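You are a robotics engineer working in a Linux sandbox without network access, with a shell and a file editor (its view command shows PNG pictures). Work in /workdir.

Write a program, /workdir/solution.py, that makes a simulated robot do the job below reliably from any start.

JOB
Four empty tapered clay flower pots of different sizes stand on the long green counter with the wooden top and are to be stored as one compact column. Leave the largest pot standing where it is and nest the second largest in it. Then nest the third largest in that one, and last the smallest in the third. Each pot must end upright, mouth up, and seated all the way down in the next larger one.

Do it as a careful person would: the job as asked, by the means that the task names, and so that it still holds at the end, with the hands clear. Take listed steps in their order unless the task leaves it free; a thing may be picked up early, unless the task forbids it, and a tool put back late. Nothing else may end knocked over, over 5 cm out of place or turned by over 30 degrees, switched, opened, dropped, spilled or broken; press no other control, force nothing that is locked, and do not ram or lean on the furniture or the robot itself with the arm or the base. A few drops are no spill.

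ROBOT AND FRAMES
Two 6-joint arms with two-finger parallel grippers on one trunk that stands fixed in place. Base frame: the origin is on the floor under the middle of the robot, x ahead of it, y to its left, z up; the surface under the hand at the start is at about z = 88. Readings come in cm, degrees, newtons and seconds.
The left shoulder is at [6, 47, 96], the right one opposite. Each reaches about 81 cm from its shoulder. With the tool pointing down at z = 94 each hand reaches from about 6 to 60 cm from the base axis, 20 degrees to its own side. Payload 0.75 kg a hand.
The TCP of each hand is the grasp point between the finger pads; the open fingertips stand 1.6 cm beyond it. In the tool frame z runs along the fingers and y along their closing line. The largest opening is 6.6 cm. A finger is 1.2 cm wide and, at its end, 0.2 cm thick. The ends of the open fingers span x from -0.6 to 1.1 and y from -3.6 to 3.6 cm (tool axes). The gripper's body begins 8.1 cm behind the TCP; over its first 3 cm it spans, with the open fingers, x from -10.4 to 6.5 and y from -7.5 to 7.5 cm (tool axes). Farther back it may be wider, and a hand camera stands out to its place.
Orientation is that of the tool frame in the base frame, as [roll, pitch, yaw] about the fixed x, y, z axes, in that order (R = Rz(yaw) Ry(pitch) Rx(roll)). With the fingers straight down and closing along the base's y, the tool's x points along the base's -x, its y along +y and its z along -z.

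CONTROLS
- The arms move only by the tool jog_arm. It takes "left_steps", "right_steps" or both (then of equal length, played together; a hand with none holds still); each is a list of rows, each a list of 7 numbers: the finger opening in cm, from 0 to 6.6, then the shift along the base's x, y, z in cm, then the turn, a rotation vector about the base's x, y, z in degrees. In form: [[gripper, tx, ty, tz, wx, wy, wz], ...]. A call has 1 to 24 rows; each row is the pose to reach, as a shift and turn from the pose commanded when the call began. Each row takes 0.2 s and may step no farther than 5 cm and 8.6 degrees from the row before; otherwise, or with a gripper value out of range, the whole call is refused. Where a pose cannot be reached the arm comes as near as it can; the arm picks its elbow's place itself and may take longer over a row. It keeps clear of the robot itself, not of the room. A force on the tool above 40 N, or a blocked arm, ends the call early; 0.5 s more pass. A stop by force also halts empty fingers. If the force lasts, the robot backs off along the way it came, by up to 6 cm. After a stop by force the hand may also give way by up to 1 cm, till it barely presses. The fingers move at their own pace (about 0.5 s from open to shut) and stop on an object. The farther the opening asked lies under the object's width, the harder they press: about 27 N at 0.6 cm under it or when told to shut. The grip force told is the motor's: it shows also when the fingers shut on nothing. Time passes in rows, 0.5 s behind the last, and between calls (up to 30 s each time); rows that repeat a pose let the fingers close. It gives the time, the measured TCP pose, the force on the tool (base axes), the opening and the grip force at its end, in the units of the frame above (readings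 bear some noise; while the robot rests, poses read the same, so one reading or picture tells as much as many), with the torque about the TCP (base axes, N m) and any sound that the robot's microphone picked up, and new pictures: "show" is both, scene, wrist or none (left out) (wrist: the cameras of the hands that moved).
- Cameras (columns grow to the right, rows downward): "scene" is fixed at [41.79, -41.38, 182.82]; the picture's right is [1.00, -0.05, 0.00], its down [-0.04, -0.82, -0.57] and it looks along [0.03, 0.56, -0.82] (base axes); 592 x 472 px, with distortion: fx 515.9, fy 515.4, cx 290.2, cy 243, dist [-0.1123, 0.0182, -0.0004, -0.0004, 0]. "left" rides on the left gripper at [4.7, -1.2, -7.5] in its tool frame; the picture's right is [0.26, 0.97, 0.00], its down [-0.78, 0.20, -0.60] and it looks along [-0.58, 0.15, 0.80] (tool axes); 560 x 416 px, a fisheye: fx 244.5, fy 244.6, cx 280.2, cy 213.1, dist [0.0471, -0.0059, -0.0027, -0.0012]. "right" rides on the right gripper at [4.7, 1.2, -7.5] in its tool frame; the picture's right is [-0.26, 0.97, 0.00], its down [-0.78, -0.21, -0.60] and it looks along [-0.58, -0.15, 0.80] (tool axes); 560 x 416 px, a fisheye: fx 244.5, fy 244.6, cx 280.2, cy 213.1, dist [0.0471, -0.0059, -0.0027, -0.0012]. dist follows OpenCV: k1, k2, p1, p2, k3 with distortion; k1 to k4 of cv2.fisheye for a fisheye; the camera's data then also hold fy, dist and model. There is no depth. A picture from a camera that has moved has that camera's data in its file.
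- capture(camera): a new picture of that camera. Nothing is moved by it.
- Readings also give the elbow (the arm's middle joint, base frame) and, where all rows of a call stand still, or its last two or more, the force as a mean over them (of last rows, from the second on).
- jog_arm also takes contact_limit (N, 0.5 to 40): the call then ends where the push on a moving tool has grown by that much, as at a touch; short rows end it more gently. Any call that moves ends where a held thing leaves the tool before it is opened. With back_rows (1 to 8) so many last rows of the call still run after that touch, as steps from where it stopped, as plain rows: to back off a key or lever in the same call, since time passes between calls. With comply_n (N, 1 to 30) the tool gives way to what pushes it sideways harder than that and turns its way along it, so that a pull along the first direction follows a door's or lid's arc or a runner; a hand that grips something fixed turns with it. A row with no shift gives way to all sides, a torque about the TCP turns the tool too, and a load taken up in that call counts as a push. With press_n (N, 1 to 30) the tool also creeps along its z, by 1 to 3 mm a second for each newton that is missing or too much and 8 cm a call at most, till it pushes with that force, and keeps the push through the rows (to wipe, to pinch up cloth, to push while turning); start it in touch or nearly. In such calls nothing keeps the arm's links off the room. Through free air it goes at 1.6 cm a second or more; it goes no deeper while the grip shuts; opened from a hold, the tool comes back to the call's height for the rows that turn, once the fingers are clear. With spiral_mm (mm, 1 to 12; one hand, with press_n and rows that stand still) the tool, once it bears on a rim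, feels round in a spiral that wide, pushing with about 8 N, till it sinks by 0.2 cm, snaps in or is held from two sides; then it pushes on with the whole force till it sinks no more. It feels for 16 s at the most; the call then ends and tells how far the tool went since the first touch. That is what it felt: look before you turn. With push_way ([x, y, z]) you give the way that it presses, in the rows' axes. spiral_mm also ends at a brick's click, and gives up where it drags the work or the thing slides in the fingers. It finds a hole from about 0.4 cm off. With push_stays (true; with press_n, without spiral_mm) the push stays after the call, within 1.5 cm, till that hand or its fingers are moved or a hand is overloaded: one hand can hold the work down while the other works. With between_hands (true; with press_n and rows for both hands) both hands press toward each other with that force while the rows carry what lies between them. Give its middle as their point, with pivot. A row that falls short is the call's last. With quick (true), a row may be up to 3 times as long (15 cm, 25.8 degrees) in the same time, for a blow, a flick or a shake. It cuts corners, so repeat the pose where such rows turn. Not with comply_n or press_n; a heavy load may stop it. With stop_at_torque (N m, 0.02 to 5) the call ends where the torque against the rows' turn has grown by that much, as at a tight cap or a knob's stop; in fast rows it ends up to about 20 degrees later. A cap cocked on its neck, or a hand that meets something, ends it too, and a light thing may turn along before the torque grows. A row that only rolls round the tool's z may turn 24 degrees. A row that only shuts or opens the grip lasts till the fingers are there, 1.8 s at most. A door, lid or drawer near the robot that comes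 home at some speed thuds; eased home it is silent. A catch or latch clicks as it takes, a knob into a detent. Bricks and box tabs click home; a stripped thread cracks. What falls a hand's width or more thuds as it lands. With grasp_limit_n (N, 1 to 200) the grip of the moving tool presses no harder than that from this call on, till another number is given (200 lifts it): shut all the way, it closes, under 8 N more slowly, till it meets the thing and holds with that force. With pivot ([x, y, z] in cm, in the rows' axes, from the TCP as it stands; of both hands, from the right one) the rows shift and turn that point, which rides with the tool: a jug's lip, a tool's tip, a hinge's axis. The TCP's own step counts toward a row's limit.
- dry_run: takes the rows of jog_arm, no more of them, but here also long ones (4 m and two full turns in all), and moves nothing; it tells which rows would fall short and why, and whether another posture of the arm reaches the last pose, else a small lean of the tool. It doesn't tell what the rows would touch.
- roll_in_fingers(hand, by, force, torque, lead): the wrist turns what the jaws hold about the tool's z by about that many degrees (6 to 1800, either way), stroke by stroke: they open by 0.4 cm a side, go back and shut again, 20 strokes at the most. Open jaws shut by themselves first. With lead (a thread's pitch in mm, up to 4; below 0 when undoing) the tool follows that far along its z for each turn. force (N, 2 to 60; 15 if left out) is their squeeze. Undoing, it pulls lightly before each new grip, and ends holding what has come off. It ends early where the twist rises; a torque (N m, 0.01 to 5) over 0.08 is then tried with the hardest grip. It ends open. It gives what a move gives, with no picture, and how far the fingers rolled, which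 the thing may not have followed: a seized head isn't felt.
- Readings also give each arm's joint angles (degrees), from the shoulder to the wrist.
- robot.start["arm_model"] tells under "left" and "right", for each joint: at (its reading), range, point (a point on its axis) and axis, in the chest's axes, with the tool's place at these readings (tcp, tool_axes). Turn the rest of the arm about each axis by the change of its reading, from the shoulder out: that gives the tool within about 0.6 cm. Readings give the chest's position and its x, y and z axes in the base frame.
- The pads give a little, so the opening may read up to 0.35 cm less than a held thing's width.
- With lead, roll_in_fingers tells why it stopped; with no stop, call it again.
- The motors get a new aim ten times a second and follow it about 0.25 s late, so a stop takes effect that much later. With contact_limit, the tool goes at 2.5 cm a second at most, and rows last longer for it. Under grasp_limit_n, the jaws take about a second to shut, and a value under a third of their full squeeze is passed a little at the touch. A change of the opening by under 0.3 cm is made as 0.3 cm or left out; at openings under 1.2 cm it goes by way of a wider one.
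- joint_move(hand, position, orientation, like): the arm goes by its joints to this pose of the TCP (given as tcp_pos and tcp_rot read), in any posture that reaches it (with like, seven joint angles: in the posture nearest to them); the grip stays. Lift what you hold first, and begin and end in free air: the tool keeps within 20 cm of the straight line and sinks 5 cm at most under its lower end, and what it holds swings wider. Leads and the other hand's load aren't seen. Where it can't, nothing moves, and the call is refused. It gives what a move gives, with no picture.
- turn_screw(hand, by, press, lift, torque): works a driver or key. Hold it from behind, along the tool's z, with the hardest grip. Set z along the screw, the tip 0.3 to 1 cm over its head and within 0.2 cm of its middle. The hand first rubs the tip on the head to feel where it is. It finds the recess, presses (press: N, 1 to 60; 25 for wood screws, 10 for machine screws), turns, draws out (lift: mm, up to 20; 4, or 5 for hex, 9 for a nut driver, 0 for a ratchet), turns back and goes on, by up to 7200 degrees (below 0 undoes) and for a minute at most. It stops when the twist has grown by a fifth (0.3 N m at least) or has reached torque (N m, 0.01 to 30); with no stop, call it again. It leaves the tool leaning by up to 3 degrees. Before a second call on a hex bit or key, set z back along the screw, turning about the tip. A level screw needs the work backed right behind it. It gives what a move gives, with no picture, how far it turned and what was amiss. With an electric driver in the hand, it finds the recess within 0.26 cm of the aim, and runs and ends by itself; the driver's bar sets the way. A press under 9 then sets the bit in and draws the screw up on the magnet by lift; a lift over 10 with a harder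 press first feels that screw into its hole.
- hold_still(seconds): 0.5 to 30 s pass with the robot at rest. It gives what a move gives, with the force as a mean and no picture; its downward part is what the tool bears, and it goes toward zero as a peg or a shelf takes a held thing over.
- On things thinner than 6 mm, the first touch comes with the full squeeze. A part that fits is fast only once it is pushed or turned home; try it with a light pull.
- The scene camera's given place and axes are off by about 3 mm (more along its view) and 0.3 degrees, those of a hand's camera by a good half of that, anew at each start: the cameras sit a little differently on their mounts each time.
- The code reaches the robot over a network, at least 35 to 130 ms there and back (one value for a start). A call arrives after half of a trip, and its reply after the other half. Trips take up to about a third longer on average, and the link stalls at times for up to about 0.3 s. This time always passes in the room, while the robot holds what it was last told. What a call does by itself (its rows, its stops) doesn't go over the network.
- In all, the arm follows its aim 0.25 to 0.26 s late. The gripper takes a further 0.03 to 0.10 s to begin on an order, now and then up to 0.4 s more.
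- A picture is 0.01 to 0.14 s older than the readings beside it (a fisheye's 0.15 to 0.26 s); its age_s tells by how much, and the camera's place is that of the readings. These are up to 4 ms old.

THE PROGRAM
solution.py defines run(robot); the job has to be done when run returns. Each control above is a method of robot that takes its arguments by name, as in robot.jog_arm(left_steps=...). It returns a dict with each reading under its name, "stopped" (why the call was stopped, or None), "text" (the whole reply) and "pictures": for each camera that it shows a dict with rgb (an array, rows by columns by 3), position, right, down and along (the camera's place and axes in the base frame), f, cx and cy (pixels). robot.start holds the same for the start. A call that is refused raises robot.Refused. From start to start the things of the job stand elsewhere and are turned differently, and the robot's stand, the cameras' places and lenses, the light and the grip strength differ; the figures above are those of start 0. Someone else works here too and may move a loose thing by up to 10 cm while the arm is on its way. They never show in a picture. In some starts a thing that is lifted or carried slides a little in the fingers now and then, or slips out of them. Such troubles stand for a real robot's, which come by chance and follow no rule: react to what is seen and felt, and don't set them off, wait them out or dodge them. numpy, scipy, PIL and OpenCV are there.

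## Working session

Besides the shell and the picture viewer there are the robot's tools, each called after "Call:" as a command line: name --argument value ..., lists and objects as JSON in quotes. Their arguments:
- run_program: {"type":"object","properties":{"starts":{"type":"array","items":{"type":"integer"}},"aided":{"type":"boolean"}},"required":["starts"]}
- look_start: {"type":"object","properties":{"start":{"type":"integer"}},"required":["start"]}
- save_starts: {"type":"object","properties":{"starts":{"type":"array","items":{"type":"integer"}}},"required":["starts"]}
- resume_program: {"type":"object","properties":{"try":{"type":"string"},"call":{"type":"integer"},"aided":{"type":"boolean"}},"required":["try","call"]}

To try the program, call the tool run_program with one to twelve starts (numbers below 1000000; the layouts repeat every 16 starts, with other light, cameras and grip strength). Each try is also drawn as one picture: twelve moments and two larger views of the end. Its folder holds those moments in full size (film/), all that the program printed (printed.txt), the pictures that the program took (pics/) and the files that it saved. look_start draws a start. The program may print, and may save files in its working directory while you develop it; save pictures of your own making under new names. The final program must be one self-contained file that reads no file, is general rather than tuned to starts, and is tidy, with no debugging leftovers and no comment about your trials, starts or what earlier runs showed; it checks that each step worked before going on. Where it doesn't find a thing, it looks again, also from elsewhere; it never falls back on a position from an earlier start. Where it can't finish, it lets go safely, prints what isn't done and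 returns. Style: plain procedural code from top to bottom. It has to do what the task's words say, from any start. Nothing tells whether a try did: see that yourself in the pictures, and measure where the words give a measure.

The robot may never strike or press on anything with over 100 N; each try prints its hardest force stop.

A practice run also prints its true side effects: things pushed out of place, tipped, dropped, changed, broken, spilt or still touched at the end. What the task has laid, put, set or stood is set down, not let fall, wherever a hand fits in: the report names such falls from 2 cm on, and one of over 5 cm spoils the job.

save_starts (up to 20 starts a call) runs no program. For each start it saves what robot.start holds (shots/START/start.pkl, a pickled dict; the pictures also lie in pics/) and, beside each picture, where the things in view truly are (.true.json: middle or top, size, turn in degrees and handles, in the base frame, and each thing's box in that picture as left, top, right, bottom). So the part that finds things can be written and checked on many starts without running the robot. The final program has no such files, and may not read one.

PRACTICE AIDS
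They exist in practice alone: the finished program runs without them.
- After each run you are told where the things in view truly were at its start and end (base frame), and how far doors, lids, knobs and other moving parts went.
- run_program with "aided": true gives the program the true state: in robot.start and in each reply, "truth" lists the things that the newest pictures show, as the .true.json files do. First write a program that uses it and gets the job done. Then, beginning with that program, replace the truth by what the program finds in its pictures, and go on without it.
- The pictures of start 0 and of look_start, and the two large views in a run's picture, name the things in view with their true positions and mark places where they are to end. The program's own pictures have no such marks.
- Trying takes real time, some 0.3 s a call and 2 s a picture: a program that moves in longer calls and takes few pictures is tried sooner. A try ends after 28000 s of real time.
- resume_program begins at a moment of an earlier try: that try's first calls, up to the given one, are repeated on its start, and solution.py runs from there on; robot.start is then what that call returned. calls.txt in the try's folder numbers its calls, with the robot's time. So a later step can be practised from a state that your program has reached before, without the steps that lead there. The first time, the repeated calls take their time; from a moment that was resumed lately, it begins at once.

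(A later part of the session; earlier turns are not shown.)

```bash
cd /workdir; cmp solution.py tmp/final_v12.py && echo same; wc -l src/*; cat src/f_steps.py
```

```text
same
  178 src/a_head.py
  310 src/b_vision.py
   76 src/c_mill.py
  121 src/d_arm.py
  298 src/e_plan.py
  400 src/f_steps.py
 1383 total


# ---------------------------------------------------------------- looking

def park(state, hand):
    """Take a hand out of the way, if it is not there yet."""
    if gap(read_pose(state, hand)[0], PARKING[hand]) > 5:
        travel(state, hand, (PARKING[hand], tilted(np.eye(3)[0], 15)))


def look_from(state, hand, position, heading, tilt):
    """A picture of the hand's camera from a pose, with the other hand parked and the fingers wide apart."""
    park(state, HANDS[hand == "left"])
    set_fingers(state, hand, WIDE)
    travel(state, hand, (np.array(position, float), tilted(unit(np.array(heading, float)), tilt)))
    return hand_view(state, hand)


def survey_fixtures(state):
    """Find the wall mill and its glass, near which a pot may stand."""
    position, best = [46, -25, 116], 0.33
    for _ in range(3):
        view = look_from(state, "right", position, [1, 0, 0], 65)
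        mill, score = find_mill(view)
        if score > best:
            glass, glass_score = find_glass(view, mill)
            beneath = [*glass[:2], 4, 0, 97] if glass_score > 0.3 else [*mill[:2], 7, 0, 97]
            best, state["fixtures"] = score, np.vstack([np.vstack([MILL, KEEP_OUT]) + [*mill[:2], 0, 0, 0], beneath])
        if best > 0.5:
            return
        position = [np.clip(mill[0] - 29, 40, 50), np.clip(mill[1] - 3, -45, -12), 116]


def note_pots(state, view):
    """Note the pots on the counter that a picture shows; those that have stayed at their places keep their measures."""
    known, loose = state["pots"], [size for size in SIZES if size not in state["rims"]]
    found = find_pots(view, [LARGEST, *loose], known)
    for size in loose:
        tucked = find_tucked(view, size, found) if LARGEST in found and size not in found else None
        if tucked:
            found[size] = tucked
    for size, pot in known.items():
        if size in found and np.linalg.norm(pot["mouth"] - found[size]["mouth"]) < 3:
            found[size] = pot
    state["pots"] = found


def note_moves(state, held):
    """Note the new place of any pot, but for the held one, that the scene camera clearly shows elsewhere."""
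    known = {size: dict(pot, score=np.inf if size == held else 1.0) for size, pot in state["pots"].items()}
    for size, pot in find_pots(scene_view(state), [size for size in known if size != held], known).items():
        if gap(middle_of(pot), middle_of(known[size])) > 2.5:
            state["pots"][size] = pot


def search(state, sizes):
    """Look for pots with the scene camera, then with the arms out of its way, then with the hands' cameras."""
    stations = [("scene",), ("parked",),
                ("right", [30, -25, 118], [1, 0.4, 0], 10), ("left", [30, 15, 118], [1, -0.5, 0], 10),
                ("right", [42, -28, 114], [1, 0, 0], 20), ("right", [24, -10, 118], [1, 1, 0], 0),
                ("left", [48, 8, 116], [1, -0.8, 0], 35), ("right", [48, -12, 116], [1, 0.8, 0], 35)]
    for station in stations:
        if all(size in state["pots"] for size in sizes):
            break
        if station[0] == "parked":
            for hand in HANDS:
                park(state, hand)
        note_pots(state, look_from(state, *station) if station[0] in HANDS else scene_view(state))
    return all(size in state["pots"] for size in sizes)


def sight(state, hand, view, size, doubt, in_front=()):
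    """Measure a pot on the counter in a hand's picture; tells whether it is there.

    An upright pot also shows by how much the hand leans from its readings.
    """
    pot = state["pots"][size]
    lean, limit = (3 + doubt, 3 + 2.5 * doubt) if is_upright(pot) else (2 + 4 * doubt, 9 + 4 * doubt)
    fit = refit(view, pot, (doubt, min(0.4 * doubt if in_front else doubt, 1.5)), lean, open_to(view, in_front))
    if fit["match"] < 0.55 or fit["support"] < 18 or angle(fit["axis"], pot["axis"]) > limit:
        return False
    if not is_upright(pot):
        state["pots"][size] = make_pot(size, fit["mouth"], fit["axis"])
        return True
    trust = np.clip(fit["support"] / 100, 0, 0.8)
    position, rotation = read_pose(state, hand)
    correction = align(fit["axis"], trust * UP + (1 - trust) * fit["axis"])
    state["lean"][hand] = rotation.T @ correction @ rotation @ state["lean"][hand]
    mouth = position + correction @ (fit["mouth"] - position)
    if in_front and doubt < 2:
        mouth[2] = (mouth[2] + 2 * pot["mouth"][2]) / 3
    state["pots"][size] = make_pot(size, mouth)
    return True


def follow(state, hand, view):
    """Measure how the pot sits in the fingers now; tells whether they still hold it."""
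    if state["reading"][hand + "_opening"] < EMPTY:
        let_go(state, hand)
        return False
    pose = hand_pose(state, hand)
    expected = carried(state["held"], pose)
    mask = open_against(view, expected, state["pots"][LARGEST])
    over_column = gap(expected["mouth"], state["pots"][LARGEST]["mouth"]) < 4
    if over_column and fit_pot(view, expected, expected, (0.01, 0.01, 0.1), mask, (4,))["match"] > 0.45:
        return True
    for doubt, lean in ((0.4, 3),) if over_column else ((0.5, 6), (1.5, 16), (3.0, 35)):
        fit = refit(view, expected, (doubt, doubt), lean, mask)
        if fit["match"] > (0.75 if over_column else 0.6):
            state["held"] = in_tool(fit, pose)
            break
    return True


def look_into_column(state, hand, size):
    """How far a pot's rim lies above the next larger one in the column; None if it is not seen there."""
    park(state, HANDS[hand == "left"])
    set_fingers(state, hand, READY)
    for back in (0, 3, -2):
        mouth = state["pots"][LARGEST]["mouth"]
        headings = turn(np.outer(span(30, 15), UP)) @ unit(level(mouth - SHOULDER[hand]))
        rotations = np.array([tilted(heading, tilt) for tilt in range(15, 61, 5) for heading in headings])
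        positions = mouth - rotations @ [3, 0, 9 + back]
        costs = awkwardness(hand, READY, (positions, rotations), [{}], obstacles(state, [LARGEST]))
        best = np.argmin(costs + 10 * rotations[:, 2, 2])
        travel(state, hand, (positions[best], rotations[best]))
        view = hand_view(state, hand)
        mask = open_to(view)
        outline = refit(view, state["pots"][LARGEST], (2.0, 1.0), 4, mask)
        column = fit_pot(view, outline, outline, (0.5, 0.5, 0.7), mask, (3, 2, 2, 2), True)
        rise, score = find_rim(view, mask, column, state["rims"], size)
        sight(state, hand, view, LARGEST, 2.0)
        if outline["match"] > 0.55 and score > 0.43:
            return rise
    return None


# ---------------------------------------------------------------- the steps

def close_in(state, hand, size, pose_at, stations):
    """Bring the open fingers to a pot, with a look before each move; tells whether they are there.

    A pot that is not where it was thought to be is noted at its true place, or else forgotten.
    """
    planned = state["pots"][size]
    if not travel(state, hand, withdrawn(pose_at(), **stations[0])):
        return False
    for station, doubt in zip(stations[1:], (3.5, 1.4)):
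        view = hand_view(state, hand)
        if not sight(state, hand, view, size, doubt):
            del state["pots"][size]
            note_pots(state, view)
            return False
        seen = state["pots"][size]
        if gap(seen["mouth"], planned["mouth"]) > 3.5 or angle(seen["axis"], planned["axis"]) > 15:
            return False
        if not reach(state, hand, [withdrawn(pose_at(), **station)], step=1.2):
            return False
    return True


def adjust(state, hand, size, pose_at, doubt):
    """Look and correct until the hand is at its pose on a pot; tells whether it is."""
    for tries_left in range(3, -1, -1):
        if not sight(state, hand, hand_view(state, hand), size, doubt):
            return False
        (position, rotation), goal, doubt = hand_pose(state, hand), pose_at(), 0.7
        miss = goal[0] - position
        deep = abs(miss @ state["pots"][size]["axis"])
        if not tries_left or deep < 0.15 and np.linalg.norm(miss) < 0.35 and angle(rotation[:, 1], goal[1][:, 1]) < 4:
            break
        if not reach(state, hand, [goal], 0.15, 1.0):
            return False
    return np.linalg.norm(miss) < 0.7


def back_off(state, hand, stations):
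    """Withdraw a hand through some stations, counted from where it is."""
    reach(state, hand, [withdrawn(hand_pose(state, hand), **station) for station in stations], 1.0, 1.0)


def pinch(state, move, on_flat, force):
    """Shut the fingers on a pot, if asked on a flat of its collar; tells whether they hold it.

    A pinch near a flat turns the pot square to the pads. On a corner it does not, so the hand then moves round the pot.
    """
    hand, held, heading = move["hand"], move["held"], move["pick_heading"]
    size, state["origin"] = held["size"], None
    stations = approach(state["pots"][size], move["opening"])
    park(state, HANDS[hand == "left"])
    set_fingers(state, hand, move["opening"])

    def pose_at(aside=0):
        return holding(held, state["pots"][size], turn(np.multiply.outer(aside, UP)) @ heading)

    if close_in(state, hand, size, pose_at, stations):
        asides = span(24, 2)
        costs = awkwardness(hand, move["opening"], pose_at(asides), [{}], obstacles(state, [size]))
        aside, doubt, misfit = 0, 0.7, 0
        for leeway in 0.015 * np.arange(8 if on_flat else 2):
            if not adjust(state, hand, size, lambda: pose_at(aside), doubt):
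                break
            state["origin"] = state["origin"] or state["pots"][size]
            width = set_fingers(state, hand, SHUT, force)
            if EMPTY < width < (FLAT + leeway if on_flat else 1.4 if move["opening"] == READY else WIDE):
                return True
            set_fingers(state, hand, move["opening"])
            if width > EMPTY:
                apart = np.abs((asides - aside + FLAT_TO_FLAT / 2) % FLAT_TO_FLAT - FLAT_TO_FLAT / 2)
                misfit = 0.4 * misfit + (apart - min((width - 0.4 - leeway) / 0.018, 19)) ** 2
                aside, doubt = asides[np.argmin(misfit + costs)], 1.4
        del state["pots"][size]
    state["failed"].append(move)
    back_off(state, hand, [stations[1], dict(stations[1], lift=4.5)])
    return False


def let_go(state, hand):
    """Loosen the fingers and draw them up from the pot."""
    set_fingers(state, hand, float(np.clip(state["reading"][hand + "_opening"] + 0.9, LOOSE, WIDE)))
    state["held"] = None
    back_off(state, hand, [{"lift": 2}, {"back": 0.5, "lift": 4.5, "tilt": 4}])


def feel_flat(state):
    """Feel which way the flats of the largest pot run, and leave it at its place."""
    for _ in range(3):
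        if not search(state, [LARGEST]):
            return
        move = plan_pinch(state, grips(state["pots"][LARGEST], state["pots"][LARGEST]), 0.35)
        if pinch(state, move, True, LIGHTLY):
            hand = move["hand"]
            set_fingers(state, hand, SHUT)
            seen = sight(state, hand, hand_view(state, hand), LARGEST, 1.4)
            back = level(state["origin"]["mouth"] - state["pots"][LARGEST]["mouth"])
            if seen and np.linalg.norm(back) > 0.8:
                drive(state, hand, [shifted(hand_pose(state, hand), back)], 0.4, free=False)
                sight(state, hand, hand_view(state, hand), LARGEST, 1.4)
            state["flat"] = unit(np.cross(hand_pose(state, hand)[1][:, 1], UP))
            let_go(state, hand)
            return


def pick(state, move):
    """Take a pot and lift it; tells whether the hand holds it."""
    hand, size = move["hand"], move["held"]["size"]
    if not pinch(state, move, move["nesting"], FIRMLY):
        return False
    note_moves(state, size)
    state["held"] = in_tool(state["pots"].pop(size), hand_pose(state, hand))
    reach(state, hand, [shifted(hand_pose(state, hand), CARRY_HEIGHT * UP)], 0.8, 0.8)
    return follow(state, hand, hand_view(state, hand))


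def carry(state, hand, goal):
    """Take the held pot to a pose, going on once more after a stop; tells whether it got there."""
    for _ in range(2):
        arrived = travel(state, hand, goal, state["held"])
        if arrived or state["reading"][hand + "_opening"] < EMPTY:
            break
    return arrived


def set_down(state, hand, goal, heading):
    """Put the held pot on the counter at the goal, or where the hand is if it does not get there."""
    arrived = carry(state, hand, shifted(holding(state["held"], goal, heading), CARRY_HEIGHT * UP))
    if not follow(state, hand, hand_view(state, hand)):
        return
    if not arrived:
        pot = carried(state["held"], hand_pose(state, hand))
        goal = resting(pot["size"], middle_of(pot), pot["axis"])
        heading = np.cross(hand_pose(state, hand)[1][:, 1], pot["axis"])
    pose = holding(state["held"], goal, heading)
    reach(state, hand, [shifted(pose, 0.8 * UP)], 0.4, 1.0)
    drive(state, hand, [shifted(pose, -0.5 * UP)], 0.4, free=False)
    pot = carried(state["held"], hand_pose(state, hand))
    state["pots"][pot["size"]] = resting(pot["size"], middle_of(pot), goal["axis"])
    let_go(state, hand)


def lower_into_column(state, move):
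    """Lower the held pot into the column as far as the fingers go and let it go; tells whether it got there."""
    hand, size, heading = move["hand"], state["held"]["size"], move["put_heading"]
    stations = entry(state, size)

    def seat():
        return holding(state["held"], in_column(state, size), heading)

    def check(doubt):
        view = hand_view(state, hand)
        if not follow(state, hand, view):
            return False
        return sight(state, hand, view, LARGEST, doubt, [carried(state["held"], hand_pose(state, hand))])

    for lookout in lookouts(state, hand, seat()):
        carry(state, hand, lookout)
        seen = check(3.5)
        if state["held"] is None:
            return False
        arrived = carry(state, hand, withdrawn(seat(), **stations[0]))
        seen = check(1.4 if seen else 1.8) or seen
        if state["held"] is None:
            return True
        if arrived and seen:
            break
    else:
        return False
    for before, station, doubt in zip(stations, stations[1:], (1.4, 0.8)):
        reach(state, hand, [withdrawn(seat(), **before), withdrawn(seat(), **station)], 0.3, 1.0)
        check(doubt)
        if state["held"] is None:
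            return True
    drive(state, hand, [shifted(seat(), finger_room(state, seat()) * UP)], 0.4, free=False)
    let_go(state, hand)
    return True


def twist(state, size, rim):
    """Spread the fingers in a pot that has caught in the column, ease it up and turn it a little; gives the hand."""
    move = plan_pinch(state, [(tilt, by_inside(size, rim, tilt), LOOSE) for tilt in range(12, 61, 3)], 2)
    hand, stations = move["hand"], approach(state["pots"][LARGEST], LOOSE)
    park(state, HANDS[hand == "left"])
    set_fingers(state, hand, LOOSE)

    def pose_at(aside=-TWIST / 2):
        return holding(move["held"], state["pots"][LARGEST], turn(aside * UP) @ move["pick_heading"])

    if close_in(state, hand, LARGEST, pose_at, stations):
        set_fingers(state, hand, WIDE, GENTLY)
        drive(state, hand, [shifted(pose_at(aside), 0.9 * UP) for aside in np.linspace(-TWIST / 2, TWIST / 2, 7)], 0.4)
        set_fingers(state, hand, LOOSE)
    back_off(state, hand, stations[1:2])
    return hand


def settle(state, size, hand=None):
    """Twist a pot in the column until it shows all the way down; tells whether it does. None if it is not there."""
    outer = state["rims"][SIZES[SIZES.index(size) - 1]]
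    for tries_left in range(5, -1, -1):
        rise = look_into_column(state, hand or placer(state), size) if search(state, [LARGEST]) else None
        if rise is None:
            return None
        if rise < 0.55 * SEATED[size] + 0.45 * CAUGHT[size]:
            state["rims"][size] = outer + SEATED[size]
            return True
        if tries_left:
            hand = twist(state, size, outer + rise)
    return False


def nest(state, size):
    """Bring one pot into the column, trying anew after whatever goes wrong; tells whether it is seated."""
    for _ in range(12):
        if not search(state, [LARGEST, size]):
            return settle(state, size)
        move = plan_move(state, size)
        if move is None:
            return False
        if not pick(state, move):
            continue
        if not move["nesting"]:
            set_down(state, move["hand"], move["goal"], move["put_heading"])
            continue
        seated = settle(state, size, move["hand"]) if lower_into_column(state, move) else None
        if seated is not None:
            return seated
        if state["held"]:
            set_down(state, move["hand"], resting(size, state["origin"]["mouth"]), move["pick_heading"])
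            del state["pots"][LARGEST]
    return False


def run(robot):
    state = {
        "robot": robot,
        "reading": robot.start,
        "pots": {},                                       # the pots on the counter, by size
        "fixtures": np.zeros((0, 5)),                     # what else the hands keep clear of
        "front": None,                                    # the x of the counter's front edge
        "rims": {LARGEST: 0.0},                           # the rims in the column, as heights above the largest one
        "flat": None,                                     # a direction along a flat of the largest pot
        "held": None,                                     # the pot in the fingers, in the tool's frame
        "origin": None,                                   # where the pot that was pinched last stood
        "failed": [],                                     # the moves whose grip has failed
        "aim": {},                                        # where a hand was sent that something holds back
        "play": {hand: (-PLAY, PLAY) for hand in HANDS},
        "lean": {hand: np.eye(3) for hand in HANDS},
        "opening": {hand: WIDE for hand in HANDS},
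    }
    search(state, SIZES)
    state["front"] = find_front(scene_view(state))
    survey_fixtures(state)
    feel_flat(state)
    for index, size in enumerate(SIZES[1:], 1):
        if not nest(state, size):
            for rest in SIZES[index:]:
                print(f"Not done: the pot of {rest:.0f} cm is not seated in the column.")
            break
    for hand in HANDS:
        park(state, hand)
```

View /workdir/runs/050_start127/film.png

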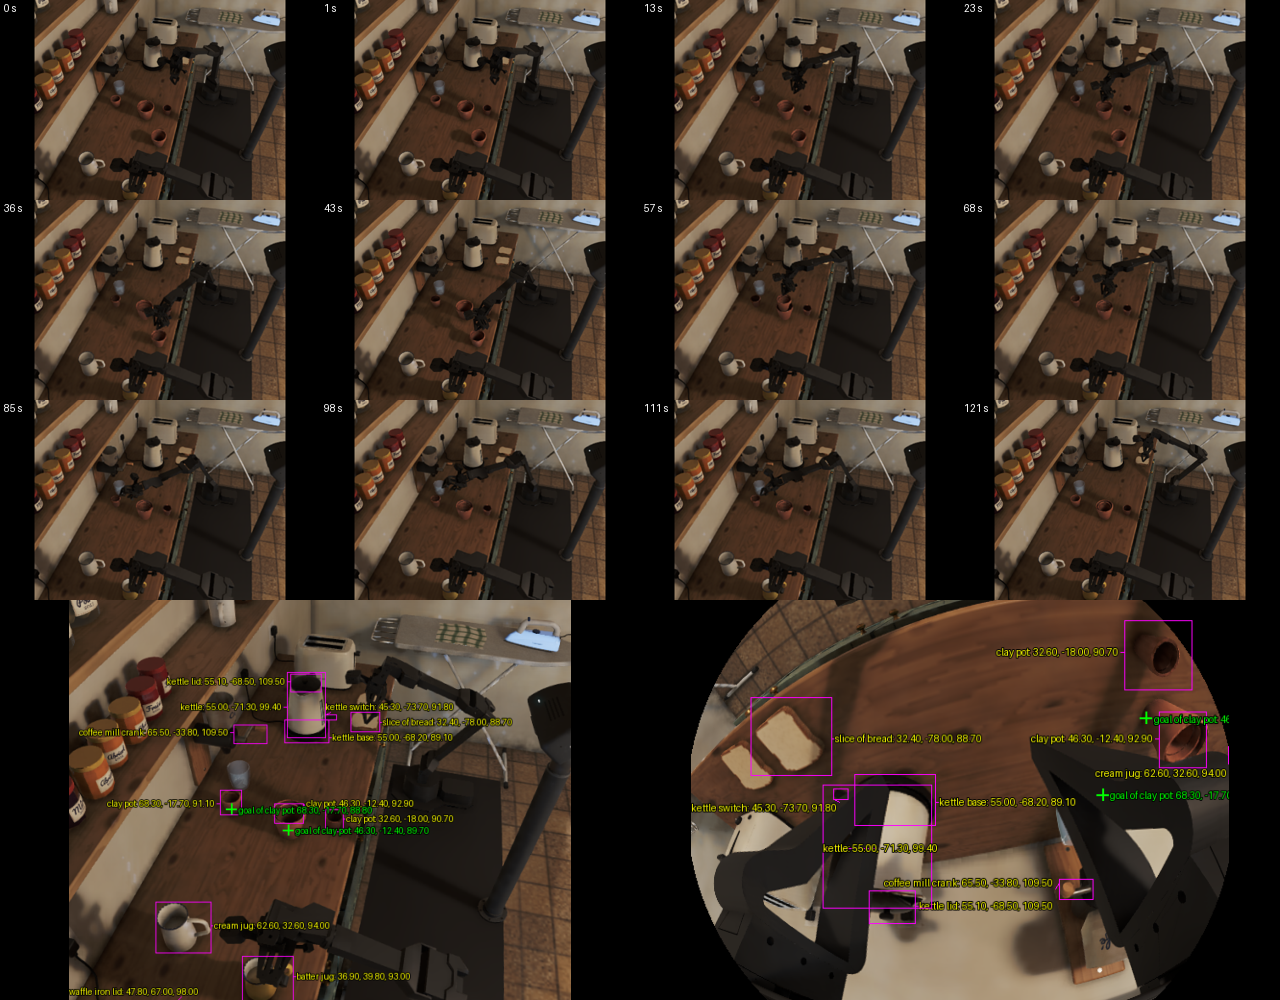

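```bash
cd /workdir; cat src/e_plan.py; cat src/c_mill.py
```

```text
# ---------------------------------------------------------------- planning

def obstacles(state, leave_out=()):
    """What stands about, as upright cylinders: x, y, radius, bottom, top."""
    rows = list(state["fixtures"])
    for size, pot in state["pots"].items():
        if size in leave_out:
            continue
        top = max(ring(pot, 1, 0)[:, 2].max(), ring(pot, FOOT_WIDTH, HEIGHT)[:, 2].max())
        for depth, radius in ((0, 0.5),) if is_upright(pot) else ((0.25, 0.55), (0.65, 0.42)):
            rows.append([*(pot["mouth"] - depth * size * pot["axis"])[:2], radius * size, 0, top])
    return np.array(rows).reshape(-1, 5)


def hand_shape(opening, held=None):
    """The hand, and the pot in it, as spheres in the tool's frame."""
    finger = FINGER_SPHERES + [0, max(opening, READY) / 2, 0, 0]
    pot = [[*middle, radius * held["size"]] for width, depth, count, radius in POT_SPHERES if held
           for middle in ring(held, width, depth, count)]
    return np.vstack([finger, finger * [1, -1, 1, 1], BODY_SPHERES, *pot])


def clearance(positions, rotations, cylinders, spheres):
    """The least distance of a hand's spheres from the cylinders, for many poses."""
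    middles = (positions[..., None, :] + spheres[:, :3] @ np.swapaxes(rotations, -1, -2))[..., None, :]
    aside = np.linalg.norm(middles[..., :2] - cylinders[:, :2], axis=-1) - cylinders[:, 2]
    above = np.maximum(middles[..., 2] - cylinders[:, 4], cylinders[:, 3] - middles[..., 2])
    distance = np.hypot(np.maximum(aside, 0), np.maximum(above, 0)) + np.minimum(np.maximum(aside, above), 0)
    return (distance - spheres[:, 3:]).min((-1, -2), initial=99)


def strain(hand, positions, rotations):
    """A cost for poses that stretch the arm out or bring a joint near its end."""
    joints, stretch = joints_of(hand, positions.reshape(-1, 3), rotations.reshape(-1, 3, 3))
    beyond = np.maximum(np.maximum(JOINT_RANGE[:, 0] - joints, joints - JOINT_RANGE[:, 1]), 0).sum(1)
    cost = 100 * np.maximum(stretch - FULL_STRETCH, 0) + 0.5 * np.maximum(stretch - 54.5, 0) ** 2 + 10 * beyond
    return (cost + (joints[:, 3] / 50) ** 2).reshape(positions.shape[:-1])


def crowding(distance):
    """A cost for passing things at a small distance."""
    return 1.5 * np.maximum(3.5 - distance, 0) ** 2 + 40 * np.maximum(0.7 - distance, 0)


def grazing(positions, rotations, spheres):
    """A cost for poses that bring a hand's spheres close to the counter."""
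    return 40 * np.maximum(1.2 - clearance(positions, rotations, COUNTER_TOP, spheres), 0)


def brink(state, positions, rotations, held):
    """A cost for poses that hold a pot near the counter's front edge."""
    return 0.15 * np.maximum(state["front"] + 9 - (positions + rotations @ middle_of(held))[..., 0], 0) ** 2


def by_collar(size, tilt, side, depth):
    """A pot in the tool's frame when the fingers are on its collar at one side, so deep below the rim."""
    heading = np.eye(3)[0]
    rotation = tilted(heading, tilt)
    tip = side * (size - WALL) / 2 * rotation[:, 1] + depth * (np.tan(np.radians(tilt)) / 2 * heading - UP)
    return in_tool(make_pot(size, np.zeros(3)), (tip - rotation @ FINGERTIP, rotation))


def by_foot(size, tilt):
    """A pot in the tool's frame when its foot is between the fingers."""
    rotation = tilted(np.eye(3)[0], tilt)
    tip = 0.4 * rotation[:, 2] - (HEIGHT * size - (0.9 if size > 8 else 1.8)) * UP
    return in_tool(make_pot(size, np.zeros(3)), (tip - rotation @ FINGERTIP, rotation))


def by_inside(size, rim, tilt):
    """The largest pot in the tool's frame when the fingers are inside a nested pot with its rim at that height."""
    heading = np.eye(3)[0]
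    rotation = tilted(heading, tilt)
    tip = (SPREAD_DEPTH[size] + 0.2) * np.tan(np.radians(tilt)) * heading + (rim - SPREAD_DEPTH[size]) * UP
    return in_tool(make_pot(LARGEST, np.zeros(3)), (tip - rotation @ FINGERTIP, rotation))


def holding(held, pot, heading):
    """The pose that puts a held pot where the given one is, with the pads along a heading (one or many)."""
    own = unit(np.cross([0, 1, 0], held["axis"]))
    heading = unit(heading - pot["axis"] * (heading @ pot["axis"])[..., None])
    frame = np.stack([heading, np.cross(pot["axis"], heading), pot["axis"] + 0 * heading], -1)
    rotation = frame @ np.stack([own, np.cross(held["axis"], own), held["axis"]])
    return pot["mouth"] - rotation @ held["mouth"], rotation


def withdrawn(pose, back=0, lift=0, out=0, shift=0, tilt=0):
    """One pose or many, drawn back against its tilt, lifted, drawn out along the fingers, shifted and tilted more."""
    heading = unit(level(pose[1][..., 2]))
    position = pose[0] + shift + lift * UP - back * heading - out * pose[1][..., 2]
    return position, turn(tilt * np.cross(heading, UP)) @ pose[1]


def approach(pot, opening):
    """The stations on the way to a grip: into the column, onto a collar, onto a fallen pot's foot or into its mouth."""
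    if opening == LOOSE:
        return {"back": 7, "lift": 7, "tilt": 4}, {"back": 1, "lift": 4.2, "tilt": 7}, {}
    if is_upright(pot):
        return {"back": 7, "lift": 5}, {"lift": 3.2}, {}
    if opening == WIDE:
        return {"out": 8, "lift": 2}, {"out": 4.5}, {}
    return {"out": 6.5, "lift": 2, "shift": 2.4 * pot["axis"]}, {"out": 1.5, "shift": 2.4 * pot["axis"]}, {}


def awkwardness(hand, opening, poses, stations, cylinders):
    """For each of many poses a cost of taking the hand there through the stations."""
    stops, spheres = [withdrawn(poses, **station) for station in stations], hand_shape(opening)
    positions, rotations = (np.array([stop[k] for stop in stops]) for k in (0, 1))
    return (strain(hand, positions, rotations).max(0) + grazing(positions, rotations, spheres).max(0)
            + crowding(clearance(positions, rotations, cylinders, spheres).min(0)))


def best_heading(hand, opening, held, pot, stations, cylinders, flat=None, before=None):
    """The cost and the heading at which a hand best holds a pot at its place and at the stations on the way there.

    With the direction of a flat, only headings along the flats count.
    With the hand's pose before, turning from there counts too.
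    """
    first, step = (across(pot["axis"])[0], 6) if flat is None else (flat, FLAT_TO_FLAT)
    headings = turn(np.outer(range(0, 360, step), pot["axis"])) @ first
    poses = holding(held, pot, headings)
    costs = awkwardness(hand, opening, poses, stations, cylinders)
    if before is not None:
        turns = turn_between(before[1], poses[1])
        midway = (before[0] + poses[0]) / 2, turn(turns / 2) @ before[1]
        spins = np.abs(joints_of(hand, *poses)[0][:, 5] - joints_of(hand, *before)[0][5])
        costs += (np.maximum(np.linalg.norm(turns, axis=1), spins - 45) / 45) ** 2
        costs += np.clip(strain(hand, *midway) - 100, 0, 30)
    return costs.min(), headings[np.argmin(costs)]


def in_column(state, size):
    """A pot in the middle of the column, as deep as the fingers can take it."""
    rim = state["rims"][SIZES[SIZES.index(size) - 1]] + PINCH_DEPTH[size]
    return make_pot(size, state["pots"][LARGEST]["mouth"] + rim * UP)


def entry(state, size):
    """The stations of a pot that goes into the column: foot first over the rim, through the mouth, near its seat."""
    top = 2.4 + HEIGHT * size + (state["pots"][LARGEST]["mouth"] - in_column(state, size)["mouth"])[2]
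    return {"back": 1.1, "lift": top, "tilt": 11}, {"back": 0.5, "lift": top - 4.2, "tilt": 5}, {"lift": 1.3}


def lookouts(state, hand, seat):
    """Poses beside the column for a look at it and at the held pot: a low one if there is room, and a high one."""
    held = state["held"]
    size, spheres = held["size"], hand_shape(SHUT, held)
    aside = np.sign(held["mouth"][1]) * unit(level(seat[1][:, 1]))
    high = withdrawn(seat, back=9, lift=entry(state, size)[0]["lift"], shift=(3 + size / 2) * aside, tilt=5)
    lift = COUNTER + CARRY_HEIGHT + HEIGHT * size - in_column(state, size)["mouth"][2]
    offsets = grid(np.arange(4, 17, 2.0), np.arange(2, 11, 2.0) + size / 2)
    low = [withdrawn(seat, back=back, lift=lift, shift=far * aside) for back, far in offsets]
    positions, rotations = (np.array([pose[k] for pose in low]) for k in (0, 1))
    costs = crowding(clearance(positions, rotations, obstacles(state), spheres))
    costs += grazing(positions, rotations, spheres) + brink(state, positions, rotations, held)
    costs += np.maximum(strain(hand, positions, rotations) - 5, 0)
    costs += 0.5 * np.linalg.norm(offsets - [9, 3 + size / 2], axis=1)
    return [low[np.argmin(costs)], high] if costs.min() < 12 else [high]


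def finger_room(state, pose):
    """How far a hand must rise from a pose for its loosened fingers to clear the rims of the column."""
    heights = np.arange(FINGERTIP[2], -5, -0.15)
    fingers = np.vstack([finger_points(side, LOOSE, heights) for side in (-1, 1)]).reshape(-1, 3)
    points = pose[0] + fingers @ pose[1].T - state["pots"][LARGEST]["mouth"]
    radii = np.linalg.norm(level(points), axis=1)
    return max(np.max(rim - points[np.abs(radii - (size - WALL) / 2) < WALL / 2, 2], initial=0)
               for size, rim in state["rims"].items())


def grips(pot, goal):
    """The grips that may take a pot to a goal, each as its tilt, the pot in the tool's frame and the opening."""
    size = pot["size"]
    if not is_upright(goal):
        return [(tilt, by_foot(size, tilt), WIDE) for tilt in range(90, 151, 5)]
    tilts = range(21, 72, 3) if is_upright(pot) else [*range(-66, -11, 6), *range(12, 67, 6)]
    depth = PINCH_DEPTH[size] if is_upright(pot) else COLLAR * size
    return [(tilt, by_collar(size, tilt, side, depth), READY) for tilt in tilts for side in (-1, 1)]


def distrust(state, hand, held):
    """A cost for a grip like those that have failed."""
    return 6 * sum(hand == move["hand"] and np.linalg.norm(held["mouth"] - move["held"]["mouth"]) < 1
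                   for move in state["failed"])


def best_move(state, pot, goal, nesting=False):
    """The hand, grip and headings that best take a pot to a goal, with their cost."""
    size, moves = pot["size"], [{"cost": np.inf}]
    around_pot, around_goal = obstacles(state, [size]), obstacles(state, [size, LARGEST] if nesting else [size])
    stations, flat = (entry(state, size), state["flat"]) if nesting else (({"lift": 4.5}, {}), None)
    for hand in HANDS:
        if max(gap(pot["mouth"], SHOULDER[hand]), gap(goal["mouth"], SHOULDER[hand])) > 79:
            continue
        for tilt, held, opening in grips(pot, goal):
            pick_cost, pick_heading = best_heading(hand, opening, held, pot, approach(pot, opening), around_pot)
            if pick_cost > HOPELESS:
                continue
            picking = holding(held, pot, pick_heading)
            put_cost, put_heading = best_heading(hand, opening, held, goal, stations, around_goal, flat, picking)
            tilt_cost = 0.35 * tilt + 1.5 * max(tilt - 48, 0) if nesting else 0.15 * abs(tilt)
            cost = pick_cost + put_cost + tilt_cost + distrust(state, hand, held)
            moves.append({"cost": cost, "hand": hand, "held": held, "opening": opening, "pick_heading": pick_heading,
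                          "put_heading": put_heading, "goal": goal, "nesting": nesting})
    return min(moves, key=lambda move: move["cost"])


def plan_pinch(state, choice, tilt_cost):
    """The hand and heading that best take one of some grips on the column."""
    pot, cylinders, moves = state["pots"][LARGEST], obstacles(state, [LARGEST]), []
    for hand in HANDS:
        for tilt, held, opening in choice:
            cost, heading = best_heading(hand, opening, held, pot, approach(pot, opening), cylinders)
            cost += tilt_cost * tilt + distrust(state, hand, held)
            moves.append({"cost": cost, "hand": hand, "held": held, "opening": opening, "pick_heading": heading})
    return min(moves, key=lambda move: move["cost"])


def placer(state):
    """The hand that is nearer to the column."""
    return min(HANDS, key=lambda hand: gap(state["pots"][LARGEST]["mouth"], SHOULDER[hand]))


def free_places(state, pot, farthest):
    """Three places for a pot with room round them and within easy reach, each with a cost for the lack of room."""
    nearest = max(state["front"] + 7, 32)
    places = grid(np.arange(nearest, max(farthest, nearest + 5), 2.0), np.arange(-24, 17, 2.0), [COUNTER])
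    cylinders = obstacles(state, [pot["size"]])
    room = (np.linalg.norm(places[:, None, :2] - cylinders[:, :2], axis=-1) - cylinders[:, 2]).min(1) - pot["size"] / 2
    room = np.minimum(room, places[:, 0] - state["front"] - 4)
    easy = {hand: 62 if hand == placer(state) else 68 for hand in HANDS}
    far = [np.maximum(np.linalg.norm(level(places - SHOULDER[hand]), axis=1) - easy[hand], 0) for hand in HANDS]
    merit = np.minimum(room, 8) - sum(far) - 0.1 * np.linalg.norm(level(places - pot["mouth"]), axis=1)
    return [(places[index], crowding(room[index] - 1)) for index in peaks(merit, places, 6.0, 3)]


def plan_move(state, size):
    """The next move of a pot: into the column, to a free place from which that goes better, or, lying, nearer by."""
    pot, goal = state["pots"][size], in_column(state, size)
    move = best_move(state, pot, goal, True) if is_upright(pot) else {"cost": np.inf}
    if move["cost"] < 26:
        return move
    options = [(move["cost"], move)]
    for place, cramped in free_places(state, pot, 57) + ([] if is_upright(pot) else free_places(state, pot, 41)):
        stop = resting(size, place)
        move = best_move(state, pot, stop)
        options.append((move["cost"] + best_move(state, stop, goal, True)["cost"] + 3 + cramped, move))
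    if not is_upright(pot) and min(move["cost"] for _, move in options) > 45:
        for place, cramped in free_places(state, pot, 45):
            for azimuth in range(0, 360, 45):
                stop = resting(size, place, turn(azimuth * UP)[0])
                move = best_move(state, pot, stop)
                if move["cost"] < HOPELESS:
                    righting = best_move(state, stop, resting(size, place))
                    options.append((move["cost"] + righting["cost"] + 15 + cramped, move))
    move = min(options, key=lambda option: option[0])[1]
    return move if move["cost"] < HOPELESS else None


def turning(hand, start, goal, shares):
    """The tool's rotations at shares of the way from one pose to another: the shortest turn, if the joints allow it."""
    swing, probes = turn_between(start[1], goal[1]), np.linspace(0, 1, 30)[:, None]
    joints = joints_of(hand, start[0] + probes * (goal[0] - start[0]), turn(probes * swing) @ start[1])[0]
    if np.abs(np.diff(joints, axis=0)).max() < 90:
        return turn(np.outer(shares, swing)) @ start[1]
    return pose_of(hand, joints[0] + np.outer(shares, joints[-1] - joints[0]))[1]


def travel(state, hand, goal, held=None):
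    """Take a hand to a pose by a way clear of things, and low if it carries a pot; tells whether it is there."""
    start, cylinders = hand_pose(state, hand), obstacles(state)
    spheres, lowest = hand_shape(state["reading"][hand + "_opening"], held), min(start[0][2], goal[0][2])
    dice, best = np.random.default_rng(0), start[0] + np.outer([1 / 3, 2 / 3], goal[0] - start[0])
    shares = np.arange(1, 9)[:, None] / 8
    for spread in (9, 5, 2):
        vias = best + spread * dice.normal(size=(150, 2, 3)) * dice.random((150, 1, 1))
        vias[0] = best
        if spread == 9:
            vias[1:7] = [[start[0] + lift * UP, level(goal[0]) + (start[0][2] + lift) * UP] for lift in range(2, 14, 2)]
            vias[7:50, :, 2] = lowest
        vias[..., 2] = np.maximum(vias[..., 2], lowest)
        corners = np.concatenate([np.tile(start[0], (150, 1, 1)), vias, np.tile(goal[0], (150, 1, 1))], 1)
        positions = (corners[:, :-1, None] + shares * np.diff(corners, axis=1)[:, :, None]).reshape(150, -1, 3)
        steps = np.repeat(np.linalg.norm(np.diff(corners, axis=1), axis=-1) + 0.01, 8, 1) / 8
        rotations = turning(hand, start, goal, np.cumsum(steps, 1) / steps.sum(1, keepdims=True)).reshape(150, -1, 3, 3)
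        distance = clearance(positions, rotations, cylinders, spheres)
        costs = 1 + crowding(distance) + grazing(positions, rotations, spheres)
        costs += 0.3 * strain(hand, positions, rotations)
        if held is not None:
            costs += 3 * np.tanh((positions[..., 2] - lowest) / 6) + brink(state, positions, rotations, held)
        index = np.argmin((costs * steps).sum(1))
        best = vias[index]
    if distance[index].min() < min(clearance(*start, cylinders, spheres) - 0.3, 0):
        return False
    path = [(positions[index, k], rotations[index, k]) for k in range(3, 24, 4)]
    return reach(state, hand, path, 0.8, 3.0 if held is None else 2.0)


# ---------------------------------------------------------------- the counter's edge, the coffee mill and its glass

def find_front(view):
    """The x at which the counter's wooden top begins."""
    xs = np.arange(12, 56, 0.5)
    pixels = project(view, grid(xs, np.arange(-40, 36, 1.0), [COUNTER]))
    tint, seen = (sample(view[name], pixels).reshape(len(xs), -1) for name in ("tint", "open"))
    wood = np.median(tint[xs > 42][seen[xs > 42] > 0])
    wooden = np.clip(1.5 - np.abs(tint / wood - 1) / 0.15, 0, 1)
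    steps = [np.mean((wooden[k + 2:k + 6] - wooden[k - 5:k - 1]) * seen[k - 5] * seen[k + 5])
             for k in range(5, len(xs) - 6)]
    front = xs[5 + np.argmax(steps)] + 0.5
    return front + TOP_THICKNESS * max(front - view["eye"][0], 0) / (view["eye"][2] - COUNTER)


def contrast(view, colour, full, high, low, places):
    """How much a colour map is higher at some points of a thing than at others, for many places of it: at best 1.

    A place is x, y and the turn (a rotation vector) by which the camera's view is off.
    """
    mask, values = open_to(view), []
    for offsets in (high, low):
        points = offsets + level(places[:, :3])[:, None]
        pixels = project(view, points + np.cross(np.radians(places[:, None, 2:]), points - view["eye"]))
        values.append((sample(view[colour], pixels), sample(mask, pixels, 0)))
    usable = values[0][1] * values[1][1]
    return (np.tanh((values[0][0] - values[1][0]) / full) * usable).sum(1) / (0.6 * usable.sum(1) + 0.4 * len(high))


def score_mill(view, places, slack):
    """Match the edges of the mill's dark body, bright hub, wooden knob and board, and the foot of the wall."""
    def disc(x, y, radius):
        return [x, y, CRANK_HEIGHT] + radius * np.array([[0, np.cos(a), np.sin(a)] for a in np.arange(12) * np.pi / 6])

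    def board(grow):
        return np.vstack([grid([13.3], [-6.4 - grow, 6.4 + grow], np.arange(92, 114, 3.0)),
                          grid([13.3], span(4, 2), [90.2 - grow])])

    def wall(rise):
        return grid([14.3], span(20, 4), [COUNTER + rise])

    near = 0.6 * slack
    return (contrast(view, "light", 0.7, disc(-1, 0, 3.3 + near), disc(-1, 0, 3.3 - near), places)
            + contrast(view, "light", 0.7, disc(-4.9, 0, 1 - near), disc(-4.9, 0, 1 + near), places) / 2
            + contrast(view, "tint", 0.4, disc(-7.4, -7.5, 1.4 - near), disc(-7.4, -7.5, 1.4 + near), places)
            + contrast(view, "tint", 0.4, board(-slack), board(slack), places) * 1.5
            + contrast(view, "tint", 0.4, wall(-slack), wall(slack), places)) / 5


def find_mill(view):
    """The place of the wall mill, with the turn by which the view is off, and how well it matches."""
    places = grid(np.arange(62, 90, 4.0), np.arange(-55, 5, 1.2), [0], span(6, 1.5), [0])
    scores = score_mill(view, places, 1.5)
    dice = np.random.default_rng(0)
    for slack, spread in zip((1.3, 1.1, 0.9, 0.7, 0.6, 0.5, 0.4, 0.4), (1.0, 0.8, 0.5, 0.35, 0.25, 0.15, 0.1, 0.05)):
        best = places[np.argsort(-scores)[:12]]
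        steps = spread * dice.normal(size=(1800, 5)) * [3, 0.8, 2.5, 1.2, 3]
        steps[:, 1] -= np.radians(steps[:, 4]) * (best[0, 0] - view["eye"][0])
        steps[:, 1] += steps[:, 0] * (best[0, 1] - view["eye"][1]) / (best[0, 0] - view["eye"][0])
        places = np.vstack([best, np.tile(best, (150, 1)) + steps])
        scores = score_mill(view, places, slack) - 0.0005 * np.sum(places[:, 2:] ** 2, 1)
    return places[np.argmax(scores)], scores.max()


def find_glass(view, mill):
    """The place under the mill where a glass dulls the wood's colour."""
    toward = unit(level(view["eye"] - mill[:3]))
    sides = np.cross(UP, toward) * np.array([[-1], [1]] * 3)
    spokes = np.vstack([sides, unit(toward + 0.6 * sides[:2]), toward])
    rise = np.array([1, 1, 3, 3, 5, 5, 0, 0, 0])[:, None]
    middles, radii, slack = (COUNTER + rise) * UP, 2.9 + 0.11 * rise, np.where(rise > 0, 0.6, 1.2)
    places = mill + grid(span(9, 0.5), span(10, 0.5), [0], [0], [0])
    scores = contrast(view, "tint", 0.5, middles + (radii + slack) * spokes, middles + (radii - slack) * spokes, places)
    return places[np.argmax(scores)], scores.max()
```

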